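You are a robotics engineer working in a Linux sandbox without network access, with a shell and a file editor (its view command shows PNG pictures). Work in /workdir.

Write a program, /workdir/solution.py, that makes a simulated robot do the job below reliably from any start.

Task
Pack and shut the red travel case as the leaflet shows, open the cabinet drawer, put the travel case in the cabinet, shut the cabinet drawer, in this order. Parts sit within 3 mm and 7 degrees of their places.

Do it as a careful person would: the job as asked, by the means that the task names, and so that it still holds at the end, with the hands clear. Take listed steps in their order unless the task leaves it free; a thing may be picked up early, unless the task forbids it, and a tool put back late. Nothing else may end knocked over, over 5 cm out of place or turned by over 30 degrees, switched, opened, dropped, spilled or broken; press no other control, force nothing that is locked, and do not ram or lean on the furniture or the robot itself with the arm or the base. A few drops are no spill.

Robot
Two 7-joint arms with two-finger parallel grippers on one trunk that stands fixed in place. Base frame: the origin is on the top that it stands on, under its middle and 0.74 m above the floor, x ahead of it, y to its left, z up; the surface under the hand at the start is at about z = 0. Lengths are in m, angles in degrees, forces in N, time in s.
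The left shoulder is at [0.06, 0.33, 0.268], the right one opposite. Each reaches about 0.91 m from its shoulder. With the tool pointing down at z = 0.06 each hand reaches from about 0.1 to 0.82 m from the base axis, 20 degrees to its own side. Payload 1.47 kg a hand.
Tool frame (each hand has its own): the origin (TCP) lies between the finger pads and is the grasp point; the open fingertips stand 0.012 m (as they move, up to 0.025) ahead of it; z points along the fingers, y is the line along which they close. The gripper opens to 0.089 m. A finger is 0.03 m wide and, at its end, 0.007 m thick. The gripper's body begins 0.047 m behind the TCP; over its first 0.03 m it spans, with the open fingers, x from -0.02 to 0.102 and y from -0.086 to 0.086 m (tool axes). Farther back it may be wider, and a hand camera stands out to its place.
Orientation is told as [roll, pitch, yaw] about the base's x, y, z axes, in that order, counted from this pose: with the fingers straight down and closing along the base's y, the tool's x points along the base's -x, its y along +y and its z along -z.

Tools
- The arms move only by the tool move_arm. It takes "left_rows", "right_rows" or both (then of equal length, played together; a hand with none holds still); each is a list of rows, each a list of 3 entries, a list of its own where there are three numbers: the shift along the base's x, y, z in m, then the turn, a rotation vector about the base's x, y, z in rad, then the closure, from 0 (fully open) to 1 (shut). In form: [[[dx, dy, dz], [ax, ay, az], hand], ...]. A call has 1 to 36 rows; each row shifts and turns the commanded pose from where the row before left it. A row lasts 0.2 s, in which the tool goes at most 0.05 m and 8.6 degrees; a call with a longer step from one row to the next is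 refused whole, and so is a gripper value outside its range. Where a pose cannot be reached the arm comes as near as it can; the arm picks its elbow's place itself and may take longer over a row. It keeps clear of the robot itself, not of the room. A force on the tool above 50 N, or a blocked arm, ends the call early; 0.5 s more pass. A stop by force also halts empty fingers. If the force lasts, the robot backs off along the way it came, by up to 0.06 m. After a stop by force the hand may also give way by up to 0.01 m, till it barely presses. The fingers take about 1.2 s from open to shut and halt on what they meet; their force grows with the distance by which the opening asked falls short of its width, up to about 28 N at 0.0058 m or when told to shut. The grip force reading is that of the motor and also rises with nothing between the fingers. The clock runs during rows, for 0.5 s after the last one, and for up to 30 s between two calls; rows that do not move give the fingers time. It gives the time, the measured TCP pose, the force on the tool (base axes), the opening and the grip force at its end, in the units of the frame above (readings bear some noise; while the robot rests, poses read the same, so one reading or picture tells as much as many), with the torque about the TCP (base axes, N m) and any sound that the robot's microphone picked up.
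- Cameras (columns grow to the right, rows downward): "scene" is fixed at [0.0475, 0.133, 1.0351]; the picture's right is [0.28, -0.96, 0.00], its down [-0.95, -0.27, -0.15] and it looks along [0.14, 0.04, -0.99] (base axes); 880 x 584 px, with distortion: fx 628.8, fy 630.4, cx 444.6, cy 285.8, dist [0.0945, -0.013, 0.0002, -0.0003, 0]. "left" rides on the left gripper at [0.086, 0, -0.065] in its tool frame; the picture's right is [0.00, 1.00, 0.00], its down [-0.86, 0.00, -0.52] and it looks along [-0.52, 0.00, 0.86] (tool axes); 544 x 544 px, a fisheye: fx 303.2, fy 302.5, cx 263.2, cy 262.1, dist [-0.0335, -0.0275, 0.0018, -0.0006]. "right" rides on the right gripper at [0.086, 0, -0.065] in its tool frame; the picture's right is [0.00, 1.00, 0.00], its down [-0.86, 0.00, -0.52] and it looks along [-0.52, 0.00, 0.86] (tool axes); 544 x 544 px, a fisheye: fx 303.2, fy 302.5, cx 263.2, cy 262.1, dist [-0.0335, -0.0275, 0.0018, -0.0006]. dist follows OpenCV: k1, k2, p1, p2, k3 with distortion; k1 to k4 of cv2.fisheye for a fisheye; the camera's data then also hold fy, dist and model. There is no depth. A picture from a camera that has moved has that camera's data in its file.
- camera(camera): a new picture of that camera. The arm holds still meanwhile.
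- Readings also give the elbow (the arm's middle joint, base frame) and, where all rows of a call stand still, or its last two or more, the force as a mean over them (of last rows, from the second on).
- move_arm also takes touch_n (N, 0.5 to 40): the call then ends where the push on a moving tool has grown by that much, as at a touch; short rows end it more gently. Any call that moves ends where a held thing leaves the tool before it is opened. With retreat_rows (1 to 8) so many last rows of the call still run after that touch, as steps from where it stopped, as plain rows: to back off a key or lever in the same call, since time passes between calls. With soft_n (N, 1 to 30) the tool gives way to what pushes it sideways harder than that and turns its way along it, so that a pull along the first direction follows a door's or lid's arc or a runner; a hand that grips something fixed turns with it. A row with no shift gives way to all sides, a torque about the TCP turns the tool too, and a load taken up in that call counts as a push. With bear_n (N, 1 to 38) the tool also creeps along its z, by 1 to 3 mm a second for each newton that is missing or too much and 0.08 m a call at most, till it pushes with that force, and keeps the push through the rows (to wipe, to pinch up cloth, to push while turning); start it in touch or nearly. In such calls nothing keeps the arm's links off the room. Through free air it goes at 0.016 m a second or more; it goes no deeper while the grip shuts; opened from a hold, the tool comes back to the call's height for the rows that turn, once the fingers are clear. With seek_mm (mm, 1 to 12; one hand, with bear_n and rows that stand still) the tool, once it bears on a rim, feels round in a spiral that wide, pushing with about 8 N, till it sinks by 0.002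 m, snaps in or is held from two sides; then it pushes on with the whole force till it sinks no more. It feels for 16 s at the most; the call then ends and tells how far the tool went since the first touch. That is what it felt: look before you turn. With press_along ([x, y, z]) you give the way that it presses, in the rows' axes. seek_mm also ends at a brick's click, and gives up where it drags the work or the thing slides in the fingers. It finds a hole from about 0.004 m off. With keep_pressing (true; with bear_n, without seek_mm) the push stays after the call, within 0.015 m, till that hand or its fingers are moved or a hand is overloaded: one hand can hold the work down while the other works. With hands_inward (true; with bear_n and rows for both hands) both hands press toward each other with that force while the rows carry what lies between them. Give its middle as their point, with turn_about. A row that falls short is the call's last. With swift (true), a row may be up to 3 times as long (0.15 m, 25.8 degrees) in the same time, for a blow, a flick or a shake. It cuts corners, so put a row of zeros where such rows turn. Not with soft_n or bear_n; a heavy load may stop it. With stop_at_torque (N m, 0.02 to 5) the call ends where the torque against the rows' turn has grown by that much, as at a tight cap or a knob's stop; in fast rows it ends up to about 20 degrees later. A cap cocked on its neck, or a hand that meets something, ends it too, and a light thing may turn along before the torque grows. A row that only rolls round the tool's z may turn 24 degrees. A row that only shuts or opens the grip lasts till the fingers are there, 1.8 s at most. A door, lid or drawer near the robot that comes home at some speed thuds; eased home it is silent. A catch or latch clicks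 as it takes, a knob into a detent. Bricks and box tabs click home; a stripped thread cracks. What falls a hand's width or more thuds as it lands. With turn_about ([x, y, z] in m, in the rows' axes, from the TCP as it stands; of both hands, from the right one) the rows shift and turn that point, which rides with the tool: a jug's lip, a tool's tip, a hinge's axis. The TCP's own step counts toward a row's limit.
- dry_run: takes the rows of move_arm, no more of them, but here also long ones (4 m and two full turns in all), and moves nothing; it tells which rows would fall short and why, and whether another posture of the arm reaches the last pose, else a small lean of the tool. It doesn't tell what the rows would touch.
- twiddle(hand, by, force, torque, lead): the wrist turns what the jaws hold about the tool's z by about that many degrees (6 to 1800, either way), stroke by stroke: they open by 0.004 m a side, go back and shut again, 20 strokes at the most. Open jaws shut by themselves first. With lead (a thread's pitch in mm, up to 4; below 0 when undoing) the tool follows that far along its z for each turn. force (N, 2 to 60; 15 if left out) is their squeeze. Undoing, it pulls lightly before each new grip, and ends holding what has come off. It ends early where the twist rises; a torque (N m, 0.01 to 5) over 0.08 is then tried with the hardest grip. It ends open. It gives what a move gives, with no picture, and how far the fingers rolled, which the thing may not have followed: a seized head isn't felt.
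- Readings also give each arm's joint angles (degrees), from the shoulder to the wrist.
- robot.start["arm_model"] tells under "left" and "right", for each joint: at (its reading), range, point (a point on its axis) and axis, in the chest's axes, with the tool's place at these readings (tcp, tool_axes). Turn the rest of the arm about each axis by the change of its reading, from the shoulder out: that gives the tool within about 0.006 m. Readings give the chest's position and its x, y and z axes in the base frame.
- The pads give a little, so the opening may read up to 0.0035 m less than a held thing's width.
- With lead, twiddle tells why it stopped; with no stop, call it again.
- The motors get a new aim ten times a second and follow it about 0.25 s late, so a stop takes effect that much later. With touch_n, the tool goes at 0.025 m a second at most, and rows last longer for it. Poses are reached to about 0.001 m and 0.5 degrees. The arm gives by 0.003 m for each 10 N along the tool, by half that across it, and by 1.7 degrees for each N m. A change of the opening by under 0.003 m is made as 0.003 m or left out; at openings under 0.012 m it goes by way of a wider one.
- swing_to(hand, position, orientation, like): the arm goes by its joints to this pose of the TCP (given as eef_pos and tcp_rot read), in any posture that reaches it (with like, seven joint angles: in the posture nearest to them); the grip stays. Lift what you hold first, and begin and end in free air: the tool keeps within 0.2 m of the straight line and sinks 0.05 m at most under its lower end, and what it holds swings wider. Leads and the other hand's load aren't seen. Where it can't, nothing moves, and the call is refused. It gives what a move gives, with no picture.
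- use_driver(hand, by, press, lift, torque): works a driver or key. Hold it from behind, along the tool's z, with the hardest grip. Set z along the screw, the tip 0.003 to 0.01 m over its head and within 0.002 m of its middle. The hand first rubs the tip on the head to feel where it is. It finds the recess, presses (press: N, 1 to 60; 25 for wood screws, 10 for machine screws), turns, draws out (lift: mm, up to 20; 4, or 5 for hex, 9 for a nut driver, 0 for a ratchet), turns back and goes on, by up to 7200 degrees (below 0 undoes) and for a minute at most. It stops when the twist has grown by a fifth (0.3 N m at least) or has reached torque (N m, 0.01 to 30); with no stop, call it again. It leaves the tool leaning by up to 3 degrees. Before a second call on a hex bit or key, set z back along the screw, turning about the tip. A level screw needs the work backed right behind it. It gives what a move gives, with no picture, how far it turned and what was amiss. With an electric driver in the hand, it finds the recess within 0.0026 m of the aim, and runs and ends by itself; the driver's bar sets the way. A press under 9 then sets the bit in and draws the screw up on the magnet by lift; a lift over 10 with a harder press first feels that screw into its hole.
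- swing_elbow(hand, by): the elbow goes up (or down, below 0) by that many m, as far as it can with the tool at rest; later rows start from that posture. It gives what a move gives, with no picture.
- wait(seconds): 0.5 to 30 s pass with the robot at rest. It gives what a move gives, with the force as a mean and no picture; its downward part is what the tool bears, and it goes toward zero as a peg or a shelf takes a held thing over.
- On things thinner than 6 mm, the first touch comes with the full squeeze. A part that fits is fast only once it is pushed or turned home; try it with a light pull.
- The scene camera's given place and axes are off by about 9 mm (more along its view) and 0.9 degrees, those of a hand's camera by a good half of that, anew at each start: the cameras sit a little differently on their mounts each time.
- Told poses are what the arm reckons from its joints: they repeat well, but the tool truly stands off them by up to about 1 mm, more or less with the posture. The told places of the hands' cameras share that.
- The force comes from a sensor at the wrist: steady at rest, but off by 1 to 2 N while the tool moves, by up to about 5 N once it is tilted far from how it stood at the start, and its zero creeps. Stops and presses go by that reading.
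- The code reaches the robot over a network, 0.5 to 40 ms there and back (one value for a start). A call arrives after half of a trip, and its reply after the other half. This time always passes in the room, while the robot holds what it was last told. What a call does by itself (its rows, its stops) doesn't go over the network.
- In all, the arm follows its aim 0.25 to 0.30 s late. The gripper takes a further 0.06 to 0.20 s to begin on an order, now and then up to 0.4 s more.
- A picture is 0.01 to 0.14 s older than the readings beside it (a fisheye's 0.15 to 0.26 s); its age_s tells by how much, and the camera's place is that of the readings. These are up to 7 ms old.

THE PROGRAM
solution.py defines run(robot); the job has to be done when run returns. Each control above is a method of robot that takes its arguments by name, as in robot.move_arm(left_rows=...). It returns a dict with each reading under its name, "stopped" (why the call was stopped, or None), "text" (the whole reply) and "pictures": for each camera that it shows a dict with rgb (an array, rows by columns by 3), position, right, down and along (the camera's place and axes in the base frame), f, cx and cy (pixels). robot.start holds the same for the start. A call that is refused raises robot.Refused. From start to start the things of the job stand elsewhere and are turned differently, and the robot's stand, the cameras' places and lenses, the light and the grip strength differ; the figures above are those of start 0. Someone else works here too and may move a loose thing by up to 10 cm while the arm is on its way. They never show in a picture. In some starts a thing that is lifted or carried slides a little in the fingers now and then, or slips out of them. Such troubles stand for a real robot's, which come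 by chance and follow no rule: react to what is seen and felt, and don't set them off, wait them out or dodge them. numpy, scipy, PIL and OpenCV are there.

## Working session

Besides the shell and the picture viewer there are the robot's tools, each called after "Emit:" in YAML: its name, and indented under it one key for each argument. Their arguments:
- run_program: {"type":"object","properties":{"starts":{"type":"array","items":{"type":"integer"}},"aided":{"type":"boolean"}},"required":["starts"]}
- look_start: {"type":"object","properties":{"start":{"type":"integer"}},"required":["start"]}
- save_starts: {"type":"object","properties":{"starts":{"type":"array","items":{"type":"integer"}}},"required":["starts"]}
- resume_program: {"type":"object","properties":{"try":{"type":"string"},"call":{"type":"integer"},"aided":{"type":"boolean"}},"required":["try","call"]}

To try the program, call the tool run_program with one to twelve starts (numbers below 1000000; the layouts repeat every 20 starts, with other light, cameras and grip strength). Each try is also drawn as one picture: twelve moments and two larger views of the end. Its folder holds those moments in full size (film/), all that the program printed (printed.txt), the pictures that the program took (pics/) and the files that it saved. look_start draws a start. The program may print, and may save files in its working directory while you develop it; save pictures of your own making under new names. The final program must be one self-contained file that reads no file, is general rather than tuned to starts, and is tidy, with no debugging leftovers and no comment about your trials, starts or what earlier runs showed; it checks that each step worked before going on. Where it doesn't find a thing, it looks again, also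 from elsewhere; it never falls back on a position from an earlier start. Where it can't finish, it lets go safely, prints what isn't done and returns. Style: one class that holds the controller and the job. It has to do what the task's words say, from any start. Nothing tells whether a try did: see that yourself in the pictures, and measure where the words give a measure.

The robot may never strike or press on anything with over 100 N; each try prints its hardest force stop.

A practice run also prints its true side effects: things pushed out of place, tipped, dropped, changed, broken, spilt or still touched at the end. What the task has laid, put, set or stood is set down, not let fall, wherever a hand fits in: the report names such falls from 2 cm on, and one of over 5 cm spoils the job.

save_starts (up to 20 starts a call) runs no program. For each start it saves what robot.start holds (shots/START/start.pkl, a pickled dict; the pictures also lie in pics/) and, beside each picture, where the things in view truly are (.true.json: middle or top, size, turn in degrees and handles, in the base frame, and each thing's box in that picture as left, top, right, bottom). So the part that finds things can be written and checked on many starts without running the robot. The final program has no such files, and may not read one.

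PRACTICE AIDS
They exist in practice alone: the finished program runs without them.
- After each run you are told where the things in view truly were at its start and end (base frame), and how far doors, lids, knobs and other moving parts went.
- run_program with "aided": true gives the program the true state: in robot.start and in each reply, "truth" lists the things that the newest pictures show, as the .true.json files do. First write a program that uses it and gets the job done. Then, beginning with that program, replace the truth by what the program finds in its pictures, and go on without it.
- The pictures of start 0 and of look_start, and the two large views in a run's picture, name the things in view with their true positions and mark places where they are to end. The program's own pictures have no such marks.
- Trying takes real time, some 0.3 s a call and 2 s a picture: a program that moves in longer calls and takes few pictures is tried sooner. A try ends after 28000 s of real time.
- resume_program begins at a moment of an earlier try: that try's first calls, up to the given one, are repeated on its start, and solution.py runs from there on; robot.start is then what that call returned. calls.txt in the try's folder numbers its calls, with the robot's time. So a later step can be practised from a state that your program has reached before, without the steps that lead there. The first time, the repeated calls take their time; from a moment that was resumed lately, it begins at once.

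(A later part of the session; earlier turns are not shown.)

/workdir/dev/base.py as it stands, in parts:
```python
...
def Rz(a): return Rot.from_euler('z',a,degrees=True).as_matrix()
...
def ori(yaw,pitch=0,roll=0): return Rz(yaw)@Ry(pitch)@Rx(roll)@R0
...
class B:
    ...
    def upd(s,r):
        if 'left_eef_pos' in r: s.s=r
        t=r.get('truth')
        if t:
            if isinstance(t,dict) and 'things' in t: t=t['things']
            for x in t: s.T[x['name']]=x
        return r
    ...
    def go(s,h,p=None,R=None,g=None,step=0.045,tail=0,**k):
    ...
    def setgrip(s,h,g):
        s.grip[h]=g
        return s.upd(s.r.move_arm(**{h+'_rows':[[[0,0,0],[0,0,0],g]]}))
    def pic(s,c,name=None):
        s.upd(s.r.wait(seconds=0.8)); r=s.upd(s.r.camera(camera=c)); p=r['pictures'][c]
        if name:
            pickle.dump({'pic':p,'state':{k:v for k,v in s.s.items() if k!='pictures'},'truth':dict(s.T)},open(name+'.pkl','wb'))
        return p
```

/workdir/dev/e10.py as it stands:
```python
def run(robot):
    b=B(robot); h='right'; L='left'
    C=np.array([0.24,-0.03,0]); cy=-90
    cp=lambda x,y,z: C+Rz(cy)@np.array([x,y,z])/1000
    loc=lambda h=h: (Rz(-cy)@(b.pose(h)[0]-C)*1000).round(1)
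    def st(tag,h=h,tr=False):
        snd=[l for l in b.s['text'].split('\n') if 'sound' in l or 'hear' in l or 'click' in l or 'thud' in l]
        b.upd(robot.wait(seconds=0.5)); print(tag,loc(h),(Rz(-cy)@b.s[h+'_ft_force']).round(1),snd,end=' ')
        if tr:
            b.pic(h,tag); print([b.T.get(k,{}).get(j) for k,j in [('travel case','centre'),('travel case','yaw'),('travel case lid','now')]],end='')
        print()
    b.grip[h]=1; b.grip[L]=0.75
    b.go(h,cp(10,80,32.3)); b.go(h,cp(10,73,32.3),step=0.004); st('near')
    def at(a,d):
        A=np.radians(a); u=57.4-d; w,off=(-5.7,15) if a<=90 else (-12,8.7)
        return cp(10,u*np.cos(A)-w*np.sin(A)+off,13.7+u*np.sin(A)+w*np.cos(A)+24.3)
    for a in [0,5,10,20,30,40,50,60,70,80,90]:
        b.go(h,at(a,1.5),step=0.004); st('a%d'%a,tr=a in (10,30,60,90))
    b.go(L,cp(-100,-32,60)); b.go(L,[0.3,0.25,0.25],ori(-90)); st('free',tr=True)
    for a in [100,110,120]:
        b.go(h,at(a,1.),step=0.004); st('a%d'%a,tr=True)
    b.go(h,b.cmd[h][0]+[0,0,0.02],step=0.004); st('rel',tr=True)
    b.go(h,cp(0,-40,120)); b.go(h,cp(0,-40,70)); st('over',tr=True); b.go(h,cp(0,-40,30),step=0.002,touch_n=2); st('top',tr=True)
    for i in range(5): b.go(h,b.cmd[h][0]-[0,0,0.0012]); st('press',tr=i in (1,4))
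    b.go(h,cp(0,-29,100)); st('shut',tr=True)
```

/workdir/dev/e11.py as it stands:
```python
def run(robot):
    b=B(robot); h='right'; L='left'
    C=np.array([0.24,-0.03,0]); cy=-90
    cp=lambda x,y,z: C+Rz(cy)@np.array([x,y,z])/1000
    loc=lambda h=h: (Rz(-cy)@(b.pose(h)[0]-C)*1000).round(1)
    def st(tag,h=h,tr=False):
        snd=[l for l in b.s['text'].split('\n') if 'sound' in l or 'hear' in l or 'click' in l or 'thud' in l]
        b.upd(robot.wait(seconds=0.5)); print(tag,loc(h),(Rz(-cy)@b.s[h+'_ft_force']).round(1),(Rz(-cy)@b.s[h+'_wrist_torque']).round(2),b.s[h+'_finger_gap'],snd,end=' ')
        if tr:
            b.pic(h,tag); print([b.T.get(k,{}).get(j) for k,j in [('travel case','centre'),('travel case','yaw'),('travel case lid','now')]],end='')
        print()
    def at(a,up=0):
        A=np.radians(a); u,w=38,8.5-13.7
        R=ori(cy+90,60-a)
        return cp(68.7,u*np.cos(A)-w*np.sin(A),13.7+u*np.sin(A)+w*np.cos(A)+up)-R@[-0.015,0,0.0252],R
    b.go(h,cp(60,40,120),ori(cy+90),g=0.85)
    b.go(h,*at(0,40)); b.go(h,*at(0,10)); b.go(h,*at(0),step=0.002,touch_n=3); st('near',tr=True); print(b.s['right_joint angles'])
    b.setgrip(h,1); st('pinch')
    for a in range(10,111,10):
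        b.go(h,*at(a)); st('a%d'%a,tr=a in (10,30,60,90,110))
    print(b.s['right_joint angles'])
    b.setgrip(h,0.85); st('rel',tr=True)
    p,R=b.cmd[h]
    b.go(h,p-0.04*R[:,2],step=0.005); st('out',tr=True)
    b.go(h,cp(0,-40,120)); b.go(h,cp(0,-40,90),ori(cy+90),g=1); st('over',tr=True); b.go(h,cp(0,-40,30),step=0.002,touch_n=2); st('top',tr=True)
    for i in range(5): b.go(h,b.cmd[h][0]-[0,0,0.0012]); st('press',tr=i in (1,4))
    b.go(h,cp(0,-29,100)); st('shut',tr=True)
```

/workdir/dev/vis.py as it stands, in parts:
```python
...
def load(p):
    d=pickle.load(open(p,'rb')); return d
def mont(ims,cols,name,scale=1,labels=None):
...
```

Emit:
resume_program:
  try: "011_start13"
  call: 17
  aided: true

```text
start 13: the program ran to its end; ended at 98 s after 76 calls; force stops 0; side effects: none; picture: runs/014_start13/film.png
truly, at the start (base frame, m): travel case middle [0.217, -0.016, 0.007], turned 0.0 degrees; knurled cuticle pusher middle [0.36, -0.211, 0.02], turned -95.0 degrees; brass ear pick middle [0.456, -0.22, 0.02], turned -95.0 degrees; pocket nail file middle [0.392, -0.214, 0.02], turned -95.0 degrees; fingernail clipper middle [0.328, -0.208, 0.021], turned -95.0 degrees; slant tweezers middle [0.488, -0.222, 0.021], turned -95.0 degrees; toenail clipper middle [0.424, -0.217, 0.022], turned -95.0 degrees; cabinet drawer middle [0.388, 0.283, 0.034], slid to 0.0 (shut 0.0, open 0.135); one drawer cabinet middle [0.416, 0.288, 0.046], turned -80.0 degrees; tool rest middle [0.408, -0.215, 0.009], turned -95.0 degrees; travel case lid middle [0.217, 0.042, 0.004], turned to 180.0 degrees (shut 0.0, open 180.0); knurled cuticle pusher elastic middle [0.195, 0.058, 0.009], slid to -0.0 (shut 0.0, open 0.004); brass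 ear pick elastic middle [0.195, 0.042, 0.009], slid to -0.0 (shut 0.0, open 0.004); manicure leaflet middle [0.643, -0.111, 0.133], turned -95.0 degrees; pocket nail file elastic middle [0.195, 0.025, 0.009], slid to -0.0 (shut 0.0, open 0.004); toenail clipper elastic middle [0.195, -0.032, 0.008], slid to -0.0 (shut 0.0, open 0.004)
truly, at the end (base frame, m): travel case middle [0.209, -0.029, 0.007], turned -91.0 degrees; knurled cuticle pusher middle [0.36, -0.211, 0.02], turned -95.0 degrees; brass ear pick middle [0.456, -0.22, 0.02], turned -95.0 degrees; pocket nail file middle [0.392, -0.214, 0.02], turned -95.0 degrees; fingernail clipper middle [0.328, -0.208, 0.021], turned -95.0 degrees; slant tweezers middle [0.488, -0.222, 0.021], turned -95.0 degrees; toenail clipper middle [0.424, -0.217, 0.022], turned -95.0 degrees; cabinet drawer middle [0.388, 0.283, 0.034], slid to 0.0 (shut 0.0, open 0.135); knurled cuticle pusher elastic middle [0.232, -0.008, 0.059], slid to -0.0 (shut 0.0, open 0.004); travel case lid middle [0.24, -0.03, 0.044], turned to 76.2 degrees (shut 0.0, open 180.0); brass ear pick elastic middle [0.236, -0.008, 0.043], slid to -0.0 (shut 0.0, open 0.004); pocket nail file elastic middle [0.24, -0.008, 0.027], slid to -0.0 (shut 0.0, open 0.004); slant tweezers elastic middle [0.21, -0.007, 0.007], slid to -0.0 (shut 0.0, open 0.004); toenail clipper elastic middle [0.194, -0.007, 0.008], slid to -0.0 (shut 0.0, open 0.004); fingernail clipper elastic middle [0.226, -0.008, 0.007], slid to -0.0 (shut 0.0, open 0.004); one drawer cabinet middle [0.416, 0.288, 0.046], turned -80.0 degrees
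truly, parts that move: cabinet drawer slides from 0 (shut) to 135 (open) mm: 0 at the start, 0 to 0 on the way, 0 at the end; travel case lid turns from 0 (shut) to 180 (open) degrees: 180 at the start, 72.3 to 181 on the way, 76.2 at the end; knurled cuticle pusher elastic slides from 0 (shut) to 4 (open) mm: -0 at the start, -0 to -0 on the way, -0 at the end; brass ear pick elastic slides from 0 (shut) to 4 (open) mm: -0 at the start, -0 to -0 on the way, -0 at the end; pocket nail file elastic slides from 0 (shut) to 4 (open) mm: -0 at the start, -0 to -0 on the way, -0 at the end; toenail clipper elastic slides from 0 (shut) to 4 (open) mm: -0 at the start, -0 to -0 on the way, -0 at the end; fingernail clipper elastic slides from 0 (shut) to 4 (open) mm: -0 at the start, -0 to -0 on the way, -0 at the end; slant tweezers elastic slides from 0 (shut) to 4 (open) mm: -0 at the start, -0 to -0 on the way, -0 at the end
near [68.2 51.  35. ] [ 1.4 -2.3 -0.3] [ 0.13  0.1  -0.18] 0.0129 [] [[0.211, -0.031, 0.007], -90.0, 180.0]
[51.1, 39.6, -25.7, 111.2, 34.4, 95.2, -175.8]
pinch [68.1 50.9 35. ] [ 1.3 -2.5 -0.1] [ 0.17  0.11 -0.18] 0.0024 [] 
a10 [68.2 46.4 43. ] [ 1.1 -1.9 -0.3] [ 0.2   0.09 -0.11] 0.0024 [] [[0.211, -0.03, 0.007], -90.0, 170.7]
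a20 [68.3 40.4 51.3] [ 0.8 -1.7 -0.4] [ 0.18  0.1  -0.09] 0.0024 [] 
a30 [68.3 33.6 57.8] [ 0.6 -1.1 -0.1] [ 0.17  0.08 -0.04] 0.0024 [] [[0.211, -0.03, 0.007], -90.0, 150.8]
a40 [67.4 25.2 63.2] [ 0.3 -0.5 -0.4] [ 0.05  0.06 -0.02] 0.0024 [] 
a50 [68.1 16.4 67.2] [-0.  -0.3 -0.4] [ 0.01 -0.    0.01] 0.0024 [] 
a60 [67.8  6.8 70. ] [ 0.2  0.2 -0.4] [-0.04  0.01  0.01] 0.0024 [] [[0.211, -0.03, 0.008], -90.0, 121.5]
a70 [68.3 -2.9 70.2] [-0.1  0.6 -0.5] [-0.08  0.01  0.  ] 0.0024 [] 
a80 [ 68.1 -12.7  68.9] [ 0.   0.9 -0.7] [-0.14  0.01  0.  ] 0.0024 [] 
a90 [ 68.4 -21.9  66.4] [ 0.1  1.2 -0.8] [-0.14  0.    0.01] 0.0024 [] [[0.212, -0.03, 0.008], -90.0, 92.3]
a100 [ 68.6 -31.1  61.8] [ 0.2  1.2 -1.2] [-0.1   0.01  0.03] 0.0024 [] 
a110 [ 68.5 -38.5  56.6] [ 0.3  1.5 -1.2] [-0.1   0.02  0.06] 0.0024 [] [[0.21, -0.03, 0.008], -90.0, 72.6]
[45.3, -11.4, 46.5, 168.9, -68.9, 45.6, -26.9]
rel [ 68.5 -38.5  56.5] [ 0.4  1.3 -0.6] [-0.04  0.04  0.05] 0.0129 [] [[0.209, -0.029, 0.007], -91.0, 72.3]
out [ 68.2 -68.8  82.1] [ 0.4  1.3 -0.7] [-0.05  0.05  0.05] 0.0129 [] [[0.209, -0.029, 0.007], -91.0, 72.3]
SHORT ["right hand out of reach, approached as far as the arm can: row 2 (row 2: the arm would meet the robot's body; short by 0.012 m and 0.0 degrees)"]
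over [  0.4 -40.3  90.6] [ 0.1 -0.   0.2] [-0.01  0.02  0.01] 0.0 [] [[0.209, -0.029, 0.007], -91.0, 72.3]
top [  0.6 -40.2  30.4] [0.  0.  0.1] [-0.   -0.01  0.01] 0.0 [] [[0.209, -0.029, 0.007], -91.0, 72.3]
press [  0.4 -40.1  30. ] [-0.1  0.2  2.1] [-0.01  0.02  0.02] 0.0 [] 
press [  0.4 -40.   29.9] [ 1.7 -0.5  6.2] [-0.08 -0.02  0.03] 0.0 [] [[0.209, -0.029, 0.007], -91.0, 72.3]
press [  0.4 -40.   29.9] [ 2.8 -0.9  9.1] [-0.12 -0.04  0.04] 0.0 [] 
press [  0.4 -40.   29.9] [ 3.9 -1.4 12. ] [-0.13 -0.07  0.04] 0.0 [] 
press [  0.2 -39.9  29.9] [ 4.5 -1.9 14.4] [-0.13 -0.12  0.04] 0.0 [] [[0.209, -0.029, 0.007], -91.0, 72.3]
shut [  0.9 -30.  100.2] [ 0.2 -0.1 -0.2] [0.02 0.05 0.01] 0.0 [] [[0.209, -0.029, 0.007], -91.0, 76.2]
```

```bash
cd /workdir
python3 - <<'E'
s=open('/workdir/dev/e11.py').read()
i=s.index("    b.go(h,cp(60,40,120)")
s=s[:i]+'''    b.grip[h]=1
    for a in (20,45,70,90):
        b.go(h,*at(a)); b.setgrip(h,0.85); b.upd(robot.wait(seconds=2)); st('a%d'%a,tr=True); 
        if b.T['travel case lid']['now']>180-a+6: break
        b.setgrip(h,1)
    b.setgrip(h,0.85)
    p,R=b.cmd[h]
    b.go(h,p-0.04*R[:,2],step=0.005); st('out',tr=True)
'''
open('/workdir/dev/e12.py','w').write(s)
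E
cat dev/base.py dev/e12.py > solution.py; sed -n 18,26p runs/014_start13/calls.txt
```

```text
18 23.3 s move_arm
19 25.4 s move_arm
20 26.2 s move_arm
21 28.0 s move_arm
22 29.0 s wait
23 30.3 s wait
24 30.3 s camera
25 31.7 s move_arm
26 32.7 s wait
```

Emit:
resume_program:
  try: "014_start13"
  call: 26
  aided: true

```text
start 13: the program ran to its end; ended at 45 s after 11 calls; force stops 0; side effects: none; picture: runs/015_start13/film.png
truly, at the start (base frame, m): travel case middle [0.217, -0.016, 0.007], turned 0.0 degrees; knurled cuticle pusher middle [0.36, -0.211, 0.02], turned -95.0 degrees; brass ear pick middle [0.456, -0.22, 0.02], turned -95.0 degrees; pocket nail file middle [0.392, -0.214, 0.02], turned -95.0 degrees; fingernail clipper middle [0.328, -0.208, 0.021], turned -95.0 degrees; slant tweezers middle [0.488, -0.222, 0.021], turned -95.0 degrees; toenail clipper middle [0.424, -0.217, 0.022], turned -95.0 degrees; cabinet drawer middle [0.388, 0.283, 0.034], slid to 0.0 (shut 0.0, open 0.135); one drawer cabinet middle [0.416, 0.288, 0.046], turned -80.0 degrees; tool rest middle [0.408, -0.215, 0.009], turned -95.0 degrees; travel case lid middle [0.217, 0.042, 0.004], turned to 180.0 degrees (shut 0.0, open 180.0); knurled cuticle pusher elastic middle [0.195, 0.058, 0.009], slid to -0.0 (shut 0.0, open 0.004); brass ear pick elastic middle [0.195, 0.042, 0.009], slid to -0.0 (shut 0.0, open 0.004); manicure leaflet middle [0.643, -0.111, 0.133], turned -95.0 degrees; pocket nail file elastic middle [0.195, 0.025, 0.009], slid to -0.0 (shut 0.0, open 0.004); toenail clipper elastic middle [0.195, -0.032, 0.008], slid to -0.0 (shut 0.0, open 0.004)
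truly, at the end (base frame, m): travel case middle [0.215, -0.03, 0.007], turned -90.0 degrees; knurled cuticle pusher middle [0.36, -0.211, 0.02], turned -95.0 degrees; brass ear pick middle [0.456, -0.22, 0.02], turned -95.0 degrees; pocket nail file middle [0.392, -0.214, 0.02], turned -95.0 degrees; fingernail clipper middle [0.328, -0.208, 0.021], turned -95.0 degrees; slant tweezers middle [0.488, -0.222, 0.021], turned -95.0 degrees; toenail clipper middle [0.424, -0.217, 0.022], turned -95.0 degrees; cabinet drawer middle [0.388, 0.283, 0.034], slid to 0.0 (shut 0.0, open 0.135); travel case lid middle [0.272, -0.03, 0.004], turned to 180.0 degrees (shut 0.0, open 180.0); knurled cuticle pusher elastic middle [0.289, -0.008, 0.009], slid to -0.0 (shut 0.0, open 0.004); brass ear pick elastic middle [0.273, -0.008, 0.009], slid to -0.0 (shut 0.0, open 0.004); pocket nail file elastic middle [0.256, -0.008, 0.009], slid to -0.0 (shut 0.0, open 0.004); fingernail clipper elastic middle [0.232, -0.008, 0.007], slid to -0.0 (shut 0.0, open 0.004); slant tweezers elastic middle [0.216, -0.008, 0.007], slid to -0.0 (shut 0.0, open 0.004); toenail clipper elastic middle [0.199, -0.008, 0.008], slid to -0.0 (shut 0.0, open 0.004); tool rest middle [0.408, -0.215, 0.009], turned -95.0 degrees
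truly, parts that move: cabinet drawer slides from 0 (shut) to 135 (open) mm: 0 at the start, 0 to 0 on the way, 0 at the end; travel case lid turns from 0 (shut) to 180 (open) degrees: 180 at the start, 162 to 180 on the way, 180 at the end; knurled cuticle pusher elastic slides from 0 (shut) to 4 (open) mm: -0 at the start, -0 to -0 on the way, -0 at the end; brass ear pick elastic slides from 0 (shut) to 4 (open) mm: -0 at the start, -0 to -0 on the way, -0 at the end; pocket nail file elastic slides from 0 (shut) to 4 (open) mm: -0 at the start, -0 to -0 on the way, -0 at the end; toenail clipper elastic slides from 0 (shut) to 4 (open) mm: -0 at the start, -0 to -0 on the way, -0 at the end; fingernail clipper elastic slides from 0 (shut) to 4 (open) mm: -0 at the start, -0 to -0 on the way, -0 at the end; slant tweezers elastic slides from 0 (shut) to 4 (open) mm: -0 at the start, -0 to -0 on the way, -0 at the end
a20 [68.8 42.  50.3] [ 0.7 -1.7 -0.2] [ 0.18  0.07 -0.07] 0.0129 [] [[0.215, -0.03, 0.007], -90.0, 180.0]
out [69.2 68.6 81.1] [ 0.7 -1.6 -0.2] [ 0.17  0.08 -0.07] 0.0129 [] [[0.215, -0.03, 0.007], -90.0, 180.0]
```

```bash
cd /workdir && python3 - <<'E'
s=open('/workdir/dev/e11.py').read()
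i=s.index("    def at(a,up=0)")
s=s[:i]+'''    def at(a,up=0):
        A=np.radians(a); u,w=35,8.5-13.7
        R=ori(cy+90,68-a)
        return cp(68.7,u*np.cos(A)-w*np.sin(A),13.7+u*np.sin(A)+w*np.cos(A)+up)-R@[-0.015,0,0.0252],R
    def low(phi,lean,s):
        R=ori(cy+90,-lean); P=cp(68.7,-56*np.cos(np.radians(phi)),13.7+56*np.sin(np.radians(phi)))
        return P-R@[-0.015,0,0.0252-s/1000],R
    b.go(h,cp(60,40,120),ori(cy+90),g=0.85)
    b.go(h,*at(0,40)); b.go(h,*at(0,10)); b.go(h,*at(0),step=0.002,touch_n=3); st('near',tr=True); print(b.s['right_joint angles'])
    b.setgrip(h,1); st('pinch')
    for a in list(range(8,118,8))+[118]: b.go(h,*at(a))
    st('a118',tr=True)
    b.setgrip(h,0.85); st('rel',tr=True)
    for q in [(56,46,17),(48,38,13),(40,30,10),(30,22,9),(20,15,8),(12,10,7)]:
        b.go(h,*low(*q),step=0.004); st('low%d'%q[0],tr=True)
    p,R=b.cmd[h]
    b.go(h,p+Rz(cy)@[0,-0.008,0],step=0.001); st('out',tr=True)
    b.go(h,b.cmd[h][0]+[0,0,0.04]); b.go(h,cp(0,-40,90),ori(cy+90),g=1); st('over',tr=True); b.go(h,cp(0,-40,40),step=0.002,touch_n=2); st('top',tr=True)
    for i in range(6): b.go(h,b.cmd[h][0]-[0,0,0.0012]); st('press',tr=i in (1,3,5))
    b.go(h,cp(0,-29,100)); st('shut',tr=True)
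    b.go(h,cp(0,20,120),ori(cy+90,20),g=0); st('shut2',tr=True)
    b.go(h,cp(40,-29,100),ori(cy)); st('shut3',tr=True)
'''
open('/workdir/dev/e12.py','w').write(s)
E
cat dev/base.py dev/e12.py > solution.py
```

```text
(no output)
```

Emit:
resume_program:
  try: "011_start13"
  call: 17
  aided: true

```text
start 13: the program ran to its end; ended at 110 s after 98 calls; force stops 0; side effects: none; picture: runs/016_start13/film.png
truly, at the start (base frame, m): travel case middle [0.217, -0.016, 0.007], turned 0.0 degrees; knurled cuticle pusher middle [0.36, -0.211, 0.02], turned -95.0 degrees; brass ear pick middle [0.456, -0.22, 0.02], turned -95.0 degrees; pocket nail file middle [0.392, -0.214, 0.02], turned -95.0 degrees; fingernail clipper middle [0.328, -0.208, 0.021], turned -95.0 degrees; slant tweezers middle [0.488, -0.222, 0.021], turned -95.0 degrees; toenail clipper middle [0.424, -0.217, 0.022], turned -95.0 degrees; cabinet drawer middle [0.388, 0.283, 0.034], slid to 0.0 (shut 0.0, open 0.135); one drawer cabinet middle [0.416, 0.288, 0.046], turned -80.0 degrees; tool rest middle [0.408, -0.215, 0.009], turned -95.0 degrees; travel case lid middle [0.217, 0.042, 0.004], turned to 180.0 degrees (shut 0.0, open 180.0); knurled cuticle pusher elastic middle [0.195, 0.058, 0.009], slid to -0.0 (shut 0.0, open 0.004); brass ear pick elastic middle [0.195, 0.042, 0.009], slid to -0.0 (shut 0.0, open 0.004); manicure leaflet middle [0.643, -0.111, 0.133], turned -95.0 degrees; pocket nail file elastic middle [0.195, 0.025, 0.009], slid to -0.0 (shut 0.0, open 0.004); toenail clipper elastic middle [0.195, -0.032, 0.008], slid to -0.0 (shut 0.0, open 0.004)
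truly, at the end (base frame, m): travel case middle [0.222, -0.028, 0.007], turned -90.0 degrees; knurled cuticle pusher middle [0.36, -0.211, 0.02], turned -95.0 degrees; brass ear pick middle [0.456, -0.22, 0.02], turned -95.0 degrees; pocket nail file middle [0.392, -0.214, 0.02], turned -95.0 degrees; fingernail clipper middle [0.328, -0.208, 0.021], turned -95.0 degrees; slant tweezers middle [0.488, -0.222, 0.021], turned -95.0 degrees; toenail clipper middle [0.424, -0.217, 0.022], turned -95.0 degrees; cabinet drawer middle [0.388, 0.283, 0.034], slid to 0.0 (shut 0.0, open 0.135); travel case lid middle [0.236, -0.028, 0.04], turned to 44.5 degrees (shut 0.0, open 180.0); knurled cuticle pusher elastic middle [0.221, -0.006, 0.049], slid to -0.0 (shut 0.0, open 0.004); brass ear pick elastic middle [0.233, -0.006, 0.037], slid to -0.0 (shut 0.0, open 0.004); pocket nail file elastic middle [0.244, -0.006, 0.025], slid to -0.0 (shut 0.0, open 0.004); toenail clipper elastic middle [0.206, -0.006, 0.008], slid to -0.0 (shut 0.0, open 0.004); slant tweezers elastic middle [0.222, -0.006, 0.007], slid to -0.0 (shut 0.0, open 0.004); fingernail clipper elastic middle [0.238, -0.006, 0.007], slid to -0.0 (shut 0.0, open 0.004); one drawer cabinet middle [0.416, 0.288, 0.046], turned -80.0 degrees
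truly, parts that move: cabinet drawer slides from 0 (shut) to 135 (open) mm: 0 at the start, 0 to 0 on the way, 0 at the end; travel case lid turns from 0 (shut) to 180 (open) degrees: 180 at the start, 44.5 to 180 on the way, 44.5 at the end; knurled cuticle pusher elastic slides from 0 (shut) to 4 (open) mm: -0 at the start, -0 to -0 on the way, -0 at the end; brass ear pick elastic slides from 0 (shut) to 4 (open) mm: -0 at the start, -0 to -0 on the way, -0 at the end; pocket nail file elastic slides from 0 (shut) to 4 (open) mm: -0 at the start, -0 to -0 on the way, -0 at the end; toenail clipper elastic slides from 0 (shut) to 4 (open) mm: -0 at the start, -0 to -0 on the way, -0 at the end; fingernail clipper elastic slides from 0 (shut) to 4 (open) mm: -0 at the start, -0 to -0 on the way, -0 at the end; slant tweezers elastic slides from 0 (shut) to 4 (open) mm: -0 at the start, -0 to -0 on the way, -0 at the end
near [68.6 51.4 31.7] [ 1.7 -2.7 -0.4] [ 0.09  0.09 -0.22] 0.0129 [] [[0.211, -0.031, 0.007], -90.0, 180.0]
[45.2, 45.9, -21.5, 104.4, 34.0, 102.5, -175.9]
pinch [68.6 51.3 31.6] [ 1.5 -2.7 -0.3] [ 0.09  0.08 -0.19] 0.0024 [] 
a118 [ 68.9 -42.   51.4] [ 0.1  1.8 -1.4] [-0.11  0.    0.02] 0.0024 [] [[0.208, -0.03, 0.007], -90.0, 63.3]
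rel [ 69.  -42.   51.3] [ 0.1  1.6 -0.8] [-0.07  0.01  0.01] 0.0129 [] [[0.208, -0.029, 0.007], -90.0, 63.8]
low56 [ 69.  -48.5  54.5] [ 0.4  1.3 -0.7] [-0.07  0.05  0.04] 0.0129 [] [[0.208, -0.029, 0.007], -90.0, 63.8]
low48 [ 68.3 -58.1  55.7] [ 0.2  1.2 -0.4] [-0.1   0.03  0.02] 0.0129 [] [[0.208, -0.029, 0.007], -90.0, 63.8]
low40 [ 68.3 -64.7  55.1] [ 0.   1.1 -0.3] [-0.12  0.01  0.01] 0.0129 [] [[0.208, -0.029, 0.007], -90.0, 63.8]
low30 [ 68.6 -69.2  50.7] [ 0.2  0.7 -0.1] [-0.09  0.03  0.02] 0.0129 [] [[0.208, -0.029, 0.007], -90.0, 63.8]
low20 [ 68.4 -72.5  45.1] [-0.1  0.6  0.1] [-0.09 -0.02  0.01] 0.0129 [] [[0.208, -0.029, 0.007], -90.0, 63.8]
low12 [ 68.8 -73.1  40.2] [0.  0.4 0. ] [-0.05  0.01  0.01] 0.0129 [] [[0.208, -0.029, 0.007], -90.0, 63.8]
out [ 68.3 -82.1  39.6] [ 0.1  0.5 -0.3] [-0.07  0.02  0.01] 0.0129 [] [[0.208, -0.029, 0.007], -90.0, 63.8]
over [ -0.  -41.   89.5] [ 0.5 -0.  -0.2] [0.   0.07 0.  ] 0.0 [] [[0.21, -0.028, 0.007], -90.0, 62.2]
top [ -0.5 -40.6  89. ] [-0.  -0.1  0. ] [ 0.01 -0.    0.  ] 0.0 [] [[0.215, -0.028, 0.007], -90.0, 55.2]
press [ -0.7 -40.6  87.9] [-0.  -0.3  0.1] [ 0.04 -0.    0.01] 0.0 [] 
press [ -0.5 -40.9  86.9] [-0.  -0.4  0.4] [0.02 0.03 0.01] 0.0 [] [[0.215, -0.028, 0.007], -90.0, 55.0]
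press [ -0.5 -40.6  85.9] [-0.1 -0.4  0.5] [0.02 0.04 0.02] 0.0 [] 
press [ -0.5 -40.9  85.2] [ 0.2 -0.3  0.6] [-0.01  0.05  0.01] 0.0 [] [[0.218, -0.028, 0.007], -90.0, 51.0]
press [  0.3 -41.1  83.3] [ 0.4 -0.1  0.2] [-0.04  0.04  0.01] 0.0 [] 
press [  0.4 -41.3  81.9] [0.1 0.1 0.3] [-0.05  0.04  0.01] 0.0 [] [[0.222, -0.028, 0.007], -90.0, 44.5]
shut [  0.1 -29.6 100.1] [0.1 0.1 0.2] [-0.02  0.02  0.  ] 0.0 [] [[0.222, -0.028, 0.007], -90.0, 44.5]
shut2 [  0.2  19.4 120.5] [ 0.4 -0.6 -0.1] [ 0.08  0.06 -0.01] 0.0884 [] [[0.222, -0.028, 0.007], -90.0, 44.5]
shut3 [ 39.8 -29.7 100.4] [-0.1  0.3  0.1] [-0.04  0.    0.02] 0.0884 [] [[0.222, -0.028, 0.007], -90.0, 44.5]
```

```bash
cd /workdir && python3 - <<'E'
s=open('/workdir/dev/e11.py').read()
i=s.index("    def at(a,up=0)")
s=s[:i].replace("[0.24,-0.03,0]","[0.2513,-0.028,0]")+'''    def back(phi,u=48,w=13):
        A=np.radians(phi)
        return cp(0,-u*np.cos(A)+w*np.sin(A)+7,13.7+u*np.sin(A)+w*np.cos(A)+24.3)
    b.go(h,cp(0,-20,110),ori(cy),g=1); b.go(h,back(50))
    for phi in (40,30,20,10,5): b.go(h,back(phi),step=0.004); st('phi%d'%phi,tr=True)
    b.go(h,cp(0,-45,60)); b.go(h,cp(0,-45,40),step=0.002,touch_n=2); st('top',tr=True)
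    for i in range(6):
        b.go(h,b.cmd[h][0]-[0,0,0.0012]); print(b.s['text'][:100].replace('\\n',' | ') if i==0 else '',end=''); st('press',tr=i in (1,3,5))
    b.go(h,cp(0,-29,100)); st('shut',tr=True)
    b.go(h,cp(0,20,120),ori(cy+90,20),g=0); st('shut2',tr=True)
    b.go(h,cp(20,-29,120),ori(cy,25)); st('shut3',tr=True)
    b.go(L,[0.25,0.62,0.33])
    C=np.array([0.416,0.288,0]); cy=-80
    b.go(h,cp(0,-150,200),ori(cy+90,0),g=0.5); b.pic(h,'cab0')
    b.go(h,cp(0,-130,120),ori(cy+90,0)); b.pic(h,'cab1')
    b.go(h,cp(0,-135,80),ori(cy+90,-20)); b.pic(h,'cab2')
    print(b.s['right_joint angles'])
'''
open('/workdir/dev/e13.py','w').write(s)
E
cat dev/base.py dev/e13.py > solution.py; tail -1 runs/016_start13/calls.txt
```

```text
115 109.6 s camera
```

Emit:
resume_program:
  try: "016_start13"
  call: 115
  aided: true

```text
start 13: the program ran to its end; ended at 174 s after 67 calls; force stops 0; side effects: none; picture: runs/017_start13/film.png
truly, at the start (base frame, m): travel case middle [0.217, -0.016, 0.007], turned 0.0 degrees; knurled cuticle pusher middle [0.36, -0.211, 0.02], turned -95.0 degrees; brass ear pick middle [0.456, -0.22, 0.02], turned -95.0 degrees; pocket nail file middle [0.392, -0.214, 0.02], turned -95.0 degrees; fingernail clipper middle [0.328, -0.208, 0.021], turned -95.0 degrees; slant tweezers middle [0.488, -0.222, 0.021], turned -95.0 degrees; toenail clipper middle [0.424, -0.217, 0.022], turned -95.0 degrees; cabinet drawer middle [0.388, 0.283, 0.034], slid to 0.0 (shut 0.0, open 0.135); one drawer cabinet middle [0.416, 0.288, 0.046], turned -80.0 degrees; tool rest middle [0.408, -0.215, 0.009], turned -95.0 degrees; travel case lid middle [0.217, 0.042, 0.004], turned to 180.0 degrees (shut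 0.0, open 180.0); knurled cuticle pusher elastic middle [0.195, 0.058, 0.009], slid to -0.0 (shut 0.0, open 0.004); brass ear pick elastic middle [0.195, 0.042, 0.009], slid to -0.0 (shut 0.0, open 0.004); manicure leaflet middle [0.643, -0.111, 0.133], turned -95.0 degrees; pocket nail file elastic middle [0.195, 0.025, 0.009], slid to -0.0 (shut 0.0, open 0.004); toenail clipper elastic middle [0.195, -0.032, 0.008], slid to -0.0 (shut 0.0, open 0.004)
truly, at the end (base frame, m): travel case middle [0.223, -0.027, 0.007], turned -89.0 degrees; knurled cuticle pusher middle [0.36, -0.211, 0.02], turned -95.0 degrees; brass ear pick middle [0.456, -0.22, 0.02], turned -95.0 degrees; pocket nail file middle [0.392, -0.214, 0.02], turned -95.0 degrees; fingernail clipper middle [0.328, -0.208, 0.021], turned -95.0 degrees; slant tweezers middle [0.488, -0.222, 0.021], turned -95.0 degrees; toenail clipper middle [0.424, -0.217, 0.022], turned -95.0 degrees; cabinet drawer middle [0.388, 0.283, 0.034], slid to 0.0 (shut 0.0, open 0.135); one drawer cabinet middle [0.416, 0.288, 0.046], turned -80.0 degrees; pocket nail file elastic middle [0.239, -0.005, 0.018], slid to -0.0 (shut 0.0, open 0.004); fingernail clipper elastic middle [0.239, -0.005, 0.007], slid to -0.0 (shut 0.0, open 0.004); brass ear pick elastic middle [0.222, -0.005, 0.018], slid to -0.0 (shut 0.0, open 0.004); slant tweezers elastic middle [0.223, -0.005, 0.007], slid to -0.0 (shut 0.0, open 0.004); knurled cuticle pusher elastic middle [0.206, -0.006, 0.018], slid to -0.0 (shut 0.0, open 0.004); toenail clipper elastic middle [0.207, -0.006, 0.008], slid to -0.0 (shut 0.0, open 0.004); travel case lid middle [0.223, -0.027, 0.023], turned to -0.0 degrees (shut 0.0, open 180.0)
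truly, parts that move: cabinet drawer slides from 0 (shut) to 135 (open) mm: 0 at the start, 0 to 0 on the way, 0 at the end; travel case lid turns from 0 (shut) to 180 (open) degrees: 180 at the start, -0 to 180 on the way, -0 at the end; knurled cuticle pusher elastic slides from 0 (shut) to 4 (open) mm: -0 at the start, -0 to -0 on the way, -0 at the end; brass ear pick elastic slides from 0 (shut) to 4 (open) mm: -0 at the start, -0 to -0 on the way, -0 at the end; pocket nail file elastic slides from 0 (shut) to 4 (open) mm: -0 at the start, -0 to -0 on the way, -0 at the end; toenail clipper elastic slides from 0 (shut) to 4 (open) mm: -0 at the start, -0 to -0 on the way, -0 at the end; fingernail clipper elastic slides from 0 (shut) to 4 (open) mm: -0 at the start, -0 to -0 on the way, -0 at the end; slant tweezers elastic slides from 0 (shut) to 4 (open) mm: -0 at the start, -0 to -0 on the way, -0 at the end
phi40 [ -0.5 -21.1  78. ] [ 0.3 -0.   0. ] [0.01 0.05 0.  ] 0.0 [] [[0.222, -0.028, 0.007], -90.0, 40.2]
phi30 [ -0.5 -27.8  72.5] [ 0.   0.  -0.2] [0.   0.   0.01] 0.0 [] [[0.222, -0.028, 0.007], -90.0, -0.0]
phi20 [ -0.1 -33.1  65.9] [0.1 0.1 0. ] [-0.02  0.01  0.01] 0.0 [] [[0.222, -0.028, 0.007], -90.0, -0.0]
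phi10 [  0.2 -38.   58.5] [ 0.1 -0.2 -0.1] [0.03 0.02 0.01] 0.0 [] [[0.222, -0.028, 0.007], -90.0, -0.0]
phi5 [ -0.4 -39.   54.3] [0.1 0.3 0.2] [-0.03  0.02  0.01] 0.0 [] [[0.222, -0.028, 0.007], -90.0, -0.0]
top [ -0.4 -45.   52. ] [0.  0.3 0.6] [-0.02 -0.01  0.01] 0.0 [] [[0.222, -0.028, 0.007], -90.0, -0.0]
time: 134.2 | left_eef_pos: [0.3001, 0.2499, 0.2498] | left_tcp_rot: [0.0, 0.0, -0.1] | left_ft_force: [0.press [ -0.6 -44.9  51.8] [ 0.5 -0.1  2.9] [-0.02  0.02  0.01] 0.0 [] 
press [ -0.6 -44.9  51.8] [-0.1 -0.2  4.6] [-0.03  0.01  0.01] 0.0 [] [[0.222, -0.027, 0.007], -90.0, -0.0]
press [ -0.7 -44.8  51.7] [ 0.9 -0.8  7.4] [-0.02  0.    0.01] 0.0 [] 
press [ -0.9 -44.7  51.6] [ 3.  -1.8 12.8] [-0.06 -0.03  0.  ] 0.0 [] [[0.222, -0.027, 0.007], -90.0, -0.0]
press [ -1.5 -44.6  51.6] [ 3.6 -2.1 15.3] [-0.07 -0.05  0.  ] 0.0 [] 
press [ -1.8 -44.4  51.9] [ 2.8 -2.  16.9] [-0.08 -0.06 -0.01] 0.0 [] [[0.223, -0.026, 0.007], -90.0, -0.0]
shut [ -0.  -29.1 100. ] [0.2 0.1 0.1] [-0.02  0.03  0.01] 0.0 [] [[0.223, -0.027, 0.007], -89.0, -0.0]
shut2 [  0.4  20.  121. ] [ 0.5 -0.7  0.3] [ 0.12  0.06 -0.02] 0.0887 [] [[0.223, -0.027, 0.007], -89.0, -0.0]
shut3 [ 21.2 -29.  120.3] [ 0.2 -0.4 -0.5] [ 0.05  0.07 -0.02] 0.0887 [] [[0.223, -0.027, 0.007], -89.0, -0.0]
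[73.7, 35.8, 0.4, 94.9, -26.4, 43.8, -97.3]
```

```bash
cd /workdir && python3 - <<'E'
import sys; sys.path.insert(0,'dev')
from vis import *
fs=['runs/017_start13/%s.pkl'%n for n in 'shut shut2 shut3 cab0 cab1 cab2'.split()]
mont([load(f)['pic']['rgb'] for f in fs],3,'v/a.png',labels=[f[-10:] for f in fs])
E
cat runs/017_start13/calls.txt | tail -12
```

```text
171 162.1 s wait
172 162.1 s camera
173 164.6 s move_arm
174 167.8 s move_arm
175 169.1 s wait
176 169.1 s camera
177 170.1 s move_arm
178 171.4 s wait
179 171.4 s camera
180 172.7 s move_arm
181 174.0 s wait
182 174.0 s camera
```

View /workdir/v/a.png

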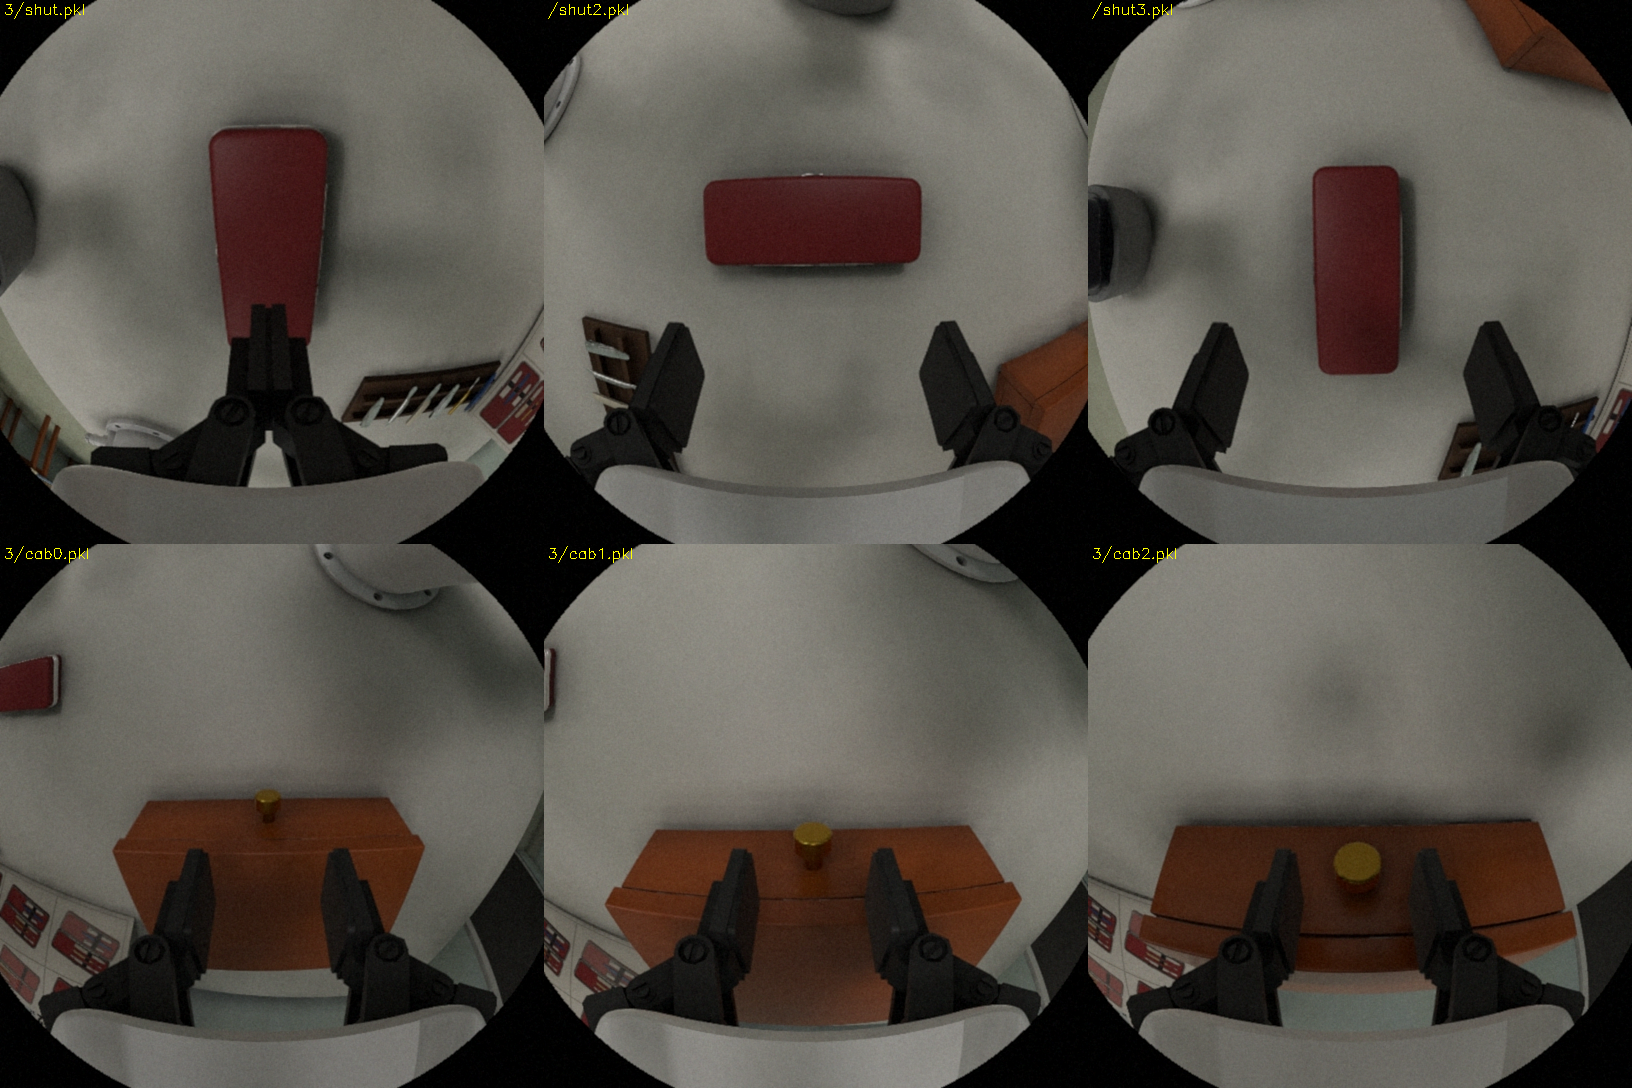

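```bash
cd /workdir && python3 - <<'E'
s=open('/workdir/dev/e11.py').read()
i=s.index("    def at(a,up=0)")
s=s[:i].replace("[0.24,-0.03,0]); cy=-90","[0.416,0.288,0]); cy=-80").replace("[('travel case','centre'),('travel case','yaw'),('travel case lid','now')]","[('one drawer cabinet','centre'),('one drawer cabinet','yaw'),('cabinet drawer','now')]")+'''    b.grip[h]=0.5
    R=ori(cy+90,-10)
    b.go(h,cp(0,-116,90),R); b.go(h,cp(0,-116,56),step=0.005); st('near',tr=True); b.setgrip(h,1); st('grip',tr=True)
    for d in (3,10,30,60,90,115): b.go(h,cp(0,-116-d,56),step=0.01); st('d%d'%d,tr=d in (3,60,115))
    r=b.go(h,cp(0,-116-140,56),step=0.003,touch_n=6); st('end',tr=True); print(r['stopped'])
    b.go(h,b.cmd[h][0]+Rz(cy)@[0,0.004,0]); b.setgrip(h,0.5); b.go(h,b.cmd[h][0]+[0,0,0.09]); st('up',tr=True)
    b.go(h,cp(0,-130,190),ori(cy+90,15),g=0); st('in1',tr=True)
    b.go(h,cp(20,-160,190),ori(cy,15)); st('in2',tr=True)
    b.go(h,cp(0,-160,130),ori(cy),g=1); b.go(h,cp(0,-160,70)); b.go(h,cp(0,-160,25),step=0.002,touch_n=2); st('floor')
    b.go(h,b.cmd[h][0]+[0,0,0.01]); b.go(h,cp(0,-230,loc()[2]),step=0.002,touch_n=2); st('front',tr=True)
    b.go(h,cp(0,-160,loc()[2])); b.go(h,cp(0,-160,130))
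    print(b.s['right_joint angles']); print(b.s['text'])
'''
open('/workdir/dev/e14.py','w').write(s)
E
cat dev/base.py dev/e14.py > solution.py
```

```text
(no output)
```

Emit:
resume_program:
  try: "017_start13"
  call: 182
  aided: true

```text
start 13: the program ran to its end; ended at 238 s after 56 calls; force stops 0; side effects: none; picture: runs/018_start13/film.png
truly, at the start (base frame, m): travel case middle [0.217, -0.016, 0.007], turned 0.0 degrees; knurled cuticle pusher middle [0.36, -0.211, 0.02], turned -95.0 degrees; brass ear pick middle [0.456, -0.22, 0.02], turned -95.0 degrees; pocket nail file middle [0.392, -0.214, 0.02], turned -95.0 degrees; fingernail clipper middle [0.328, -0.208, 0.021], turned -95.0 degrees; slant tweezers middle [0.488, -0.222, 0.021], turned -95.0 degrees; toenail clipper middle [0.424, -0.217, 0.022], turned -95.0 degrees; cabinet drawer middle [0.388, 0.283, 0.034], slid to 0.0 (shut 0.0, open 0.135); one drawer cabinet middle [0.416, 0.288, 0.046], turned -80.0 degrees; tool rest middle [0.408, -0.215, 0.009], turned -95.0 degrees; travel case lid middle [0.217, 0.042, 0.004], turned to 180.0 degrees (shut 0.0, open 180.0); knurled cuticle pusher elastic middle [0.195, 0.058, 0.009], slid to -0.0 (shut 0.0, open 0.004); brass ear pick elastic middle [0.195, 0.042, 0.009], slid to -0.0 (shut 0.0, open 0.004); manicure leaflet middle [0.643, -0.111, 0.133], turned -95.0 degrees; pocket nail file elastic middle [0.195, 0.025, 0.009], slid to -0.0 (shut 0.0, open 0.004); toenail clipper elastic middle [0.195, -0.032, 0.008], slid to -0.0 (shut 0.0, open 0.004)
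truly, at the end (base frame, m): travel case middle [0.223, -0.027, 0.007], turned -89.0 degrees; knurled cuticle pusher middle [0.36, -0.211, 0.02], turned -95.0 degrees; brass ear pick middle [0.456, -0.22, 0.02], turned -95.0 degrees; pocket nail file middle [0.392, -0.214, 0.02], turned -95.0 degrees; fingernail clipper middle [0.328, -0.208, 0.021], turned -95.0 degrees; slant tweezers middle [0.488, -0.222, 0.021], turned -95.0 degrees; toenail clipper middle [0.424, -0.217, 0.022], turned -95.0 degrees; cabinet drawer middle [0.255, 0.258, 0.034], slid to 0.135 (shut 0.0, open 0.135); cabinet top [0.262, 0.26, 0.023], turned -80.0 degrees; one drawer cabinet middle [0.416, 0.288, 0.046], turned -80.0 degrees; toenail clipper elastic middle [0.207, -0.006, 0.008], slid to -0.0 (shut 0.0, open 0.004); travel case lid middle [0.223, -0.027, 0.023], turned to -0.0 degrees (shut 0.0, open 180.0)
truly, parts that move: cabinet drawer slides from 0 (shut) to 135 (open) mm: 0 at the start, 0 to 135 on the way, 135 at the end; travel case lid turns from 0 (shut) to 180 (open) degrees: 180 at the start, -0 to 180 on the way, -0 at the end; knurled cuticle pusher elastic slides from 0 (shut) to 4 (open) mm: -0 at the start, -0 to -0 on the way, -0 at the end; brass ear pick elastic slides from 0 (shut) to 4 (open) mm: -0 at the start, -0 to -0 on the way, -0 at the end; pocket nail file elastic slides from 0 (shut) to 4 (open) mm: -0 at the start, -0 to -0 on the way, -0 at the end; toenail clipper elastic slides from 0 (shut) to 4 (open) mm: -0 at the start, -0 to -0 on the way, -0 at the end; slant tweezers elastic slides from 0 (shut) to 4 (open) mm: -0 at the start, -0 to -0 on the way, -0 at the end
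near [   0.1 -116.2   55.7] [-0.   0.5  0. ] [-0.08  0.    0.02] 0.0445 [] [[0.416, 0.288, 0.046], -80.0, 0.0]
grip [   0.6 -115.9   55.6] [2.7 0.7 1.2] [-0.07 -0.18 -0.05] 0.0218 [] [[0.416, 0.288, 0.046], -80.0, 0.0]
d3 [   0.6 -117.6   55.7] [0.7 3.1 0. ] [-0.04 -0.03  0.03] 0.0218 [] [[0.416, 0.288, 0.046], -80.0, 0.0017]
d10 [   0.7 -125.3   55.7] [1.3 2.9 0.3] [-0.06 -0.2  -0.01] 0.0218 [] 
d30 [   0.7 -144.9   55.7] [2.8 2.6 1.1] [-0.07 -0.17 -0.05] 0.0218 [] 
d60 [   0.9 -174.7   55.7] [3.4 2.7 0.6] [-0.03 -0.04 -0.01] 0.0218 [] [[0.416, 0.288, 0.046], -80.0, 0.0589]
d90 [   1.2 -204.4   55.5] [3.6 3.1 0.9] [-0.07 -0.09 -0.02] 0.0218 [] 
d115 [   1.4 -229.3   55.3] [4.1 2.9 1.2] [-0.02 -0.05 -0.05] 0.0218 [] [[0.416, 0.288, 0.046], -80.0, 0.1135]
end [   1.3 -251.3   55.3] [0.8 7.3 0.1] [-0.02  0.02  0.05] 0.0218 [] [[0.416, 0.288, 0.046], -80.0, 0.135]
None
up [   0.1 -251.7  145.3] [0.3 0.5 0.1] [-0.07  0.04  0.03] 0.0449 [] [[0.416, 0.288, 0.046], -80.0, 0.135]
in1 [   0.5 -129.8  189.5] [ 0.1 -0.4  0.5] [0.08 0.02 0.  ] 0.0887 [] [[0.416, 0.288, 0.046], -80.0, 0.135]
in2 [  20.4 -160.4  189.2] [-0.1 -0.4 -0.5] [ 0.05  0.02 -0.01] 0.0887 [] [[0.416, 0.288, 0.046], -80.0, 0.135]
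floor [   0.3 -160.    48.9] [ 0.1 -0.1  0.5] [0.   0.01 0.02] 0.0 [] 
front [  -0.4 -200.8   58.9] [0.3 0.6 0.3] [-0.01  0.03  0.01] 0.0 [] [[0.416, 0.288, 0.046], -80.0, 0.135]
[72.3, 35.2, -1.1, 84.2, 0.7, 60.9, -29.2]
time: 237.7
left_eef_pos: [0.2495, 0.6196, 0.3297]
left_tcp_rot: [0.1, 0.0, -0.1]
left_ft_force: [0.0, -0.1, 0.1]
left_wrist_torque: [0.02, 0.01, -0.01]
left_finger_gap: 0.0887
left_grasp_force: 0.0
left_joint angles: [57.3, -86.7, -40.9, 116.9, -59.1, 130.3, -172.8]
left_elbow: [-0.0683, 0.593, 0.324]
right_eef_pos: [0.2582, 0.2607, 0.1298]
right_tcp_rot: [-0.1, -0.2, -79.8]
right_ft_force: [0.0, 0.0, 0.1]
right_wrist_torque: [0.0, 0.0, 0.01]
right_finger_gap: 0.0
right_grasp_force: 18.2
right_joint angles: [72.3, 35.2, -1.1, 84.2, 0.7, 60.9, -29.2]
right_elbow: [0.125, -0.129, 0.4769]
right joints allow a turn about the tool's z of: [230.0, -160.0]
chest position: [-0.0, -0.0, 0.2679]
chest axes: [[1.0, 0.0, 0.0], [0.0, 1.0, 0.0], [0.0, 0.0, 1.0]]
```

```bash
cd /workdir && python3 - <<'E'
import sys; sys.path.insert(0,'dev')
from vis import *
fs=['runs/018_start13/%s.pkl'%n for n in 'near grip up in1 in2 front'.split()]
mont([load(f)['pic']['rgb'] for f in fs],3,'v/a.png',labels=[f[-10:] for f in fs])
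d=load(fs[4])
for k in d['truth']:
    if 'cabinet' in k: print(d['truth'][k])
E
```

```text
{'name': 'cabinet drawer', 'centre': [0.255, 0.258, 0.034], 'handles': [[0.175, 0.244, 0.044]], 'moves': 'slides', 'axis': [-0.98, -0.18, 0.0], 'now': 0.135, 'shut_open': [0.0, 0.135]}
{'name': 'one drawer cabinet', 'centre': [0.416, 0.288, 0.046], 'size': [0.258, 0.187, 0.092], 'yaw': -80.0, 'tilt': 0, 'foot_top_z': [0.0, 0.092]}
{'name': 'cabinet', 'top': [0.262, 0.26, 0.023], 'size': [0.2, 0.104], 'yaw': -80.0}
```

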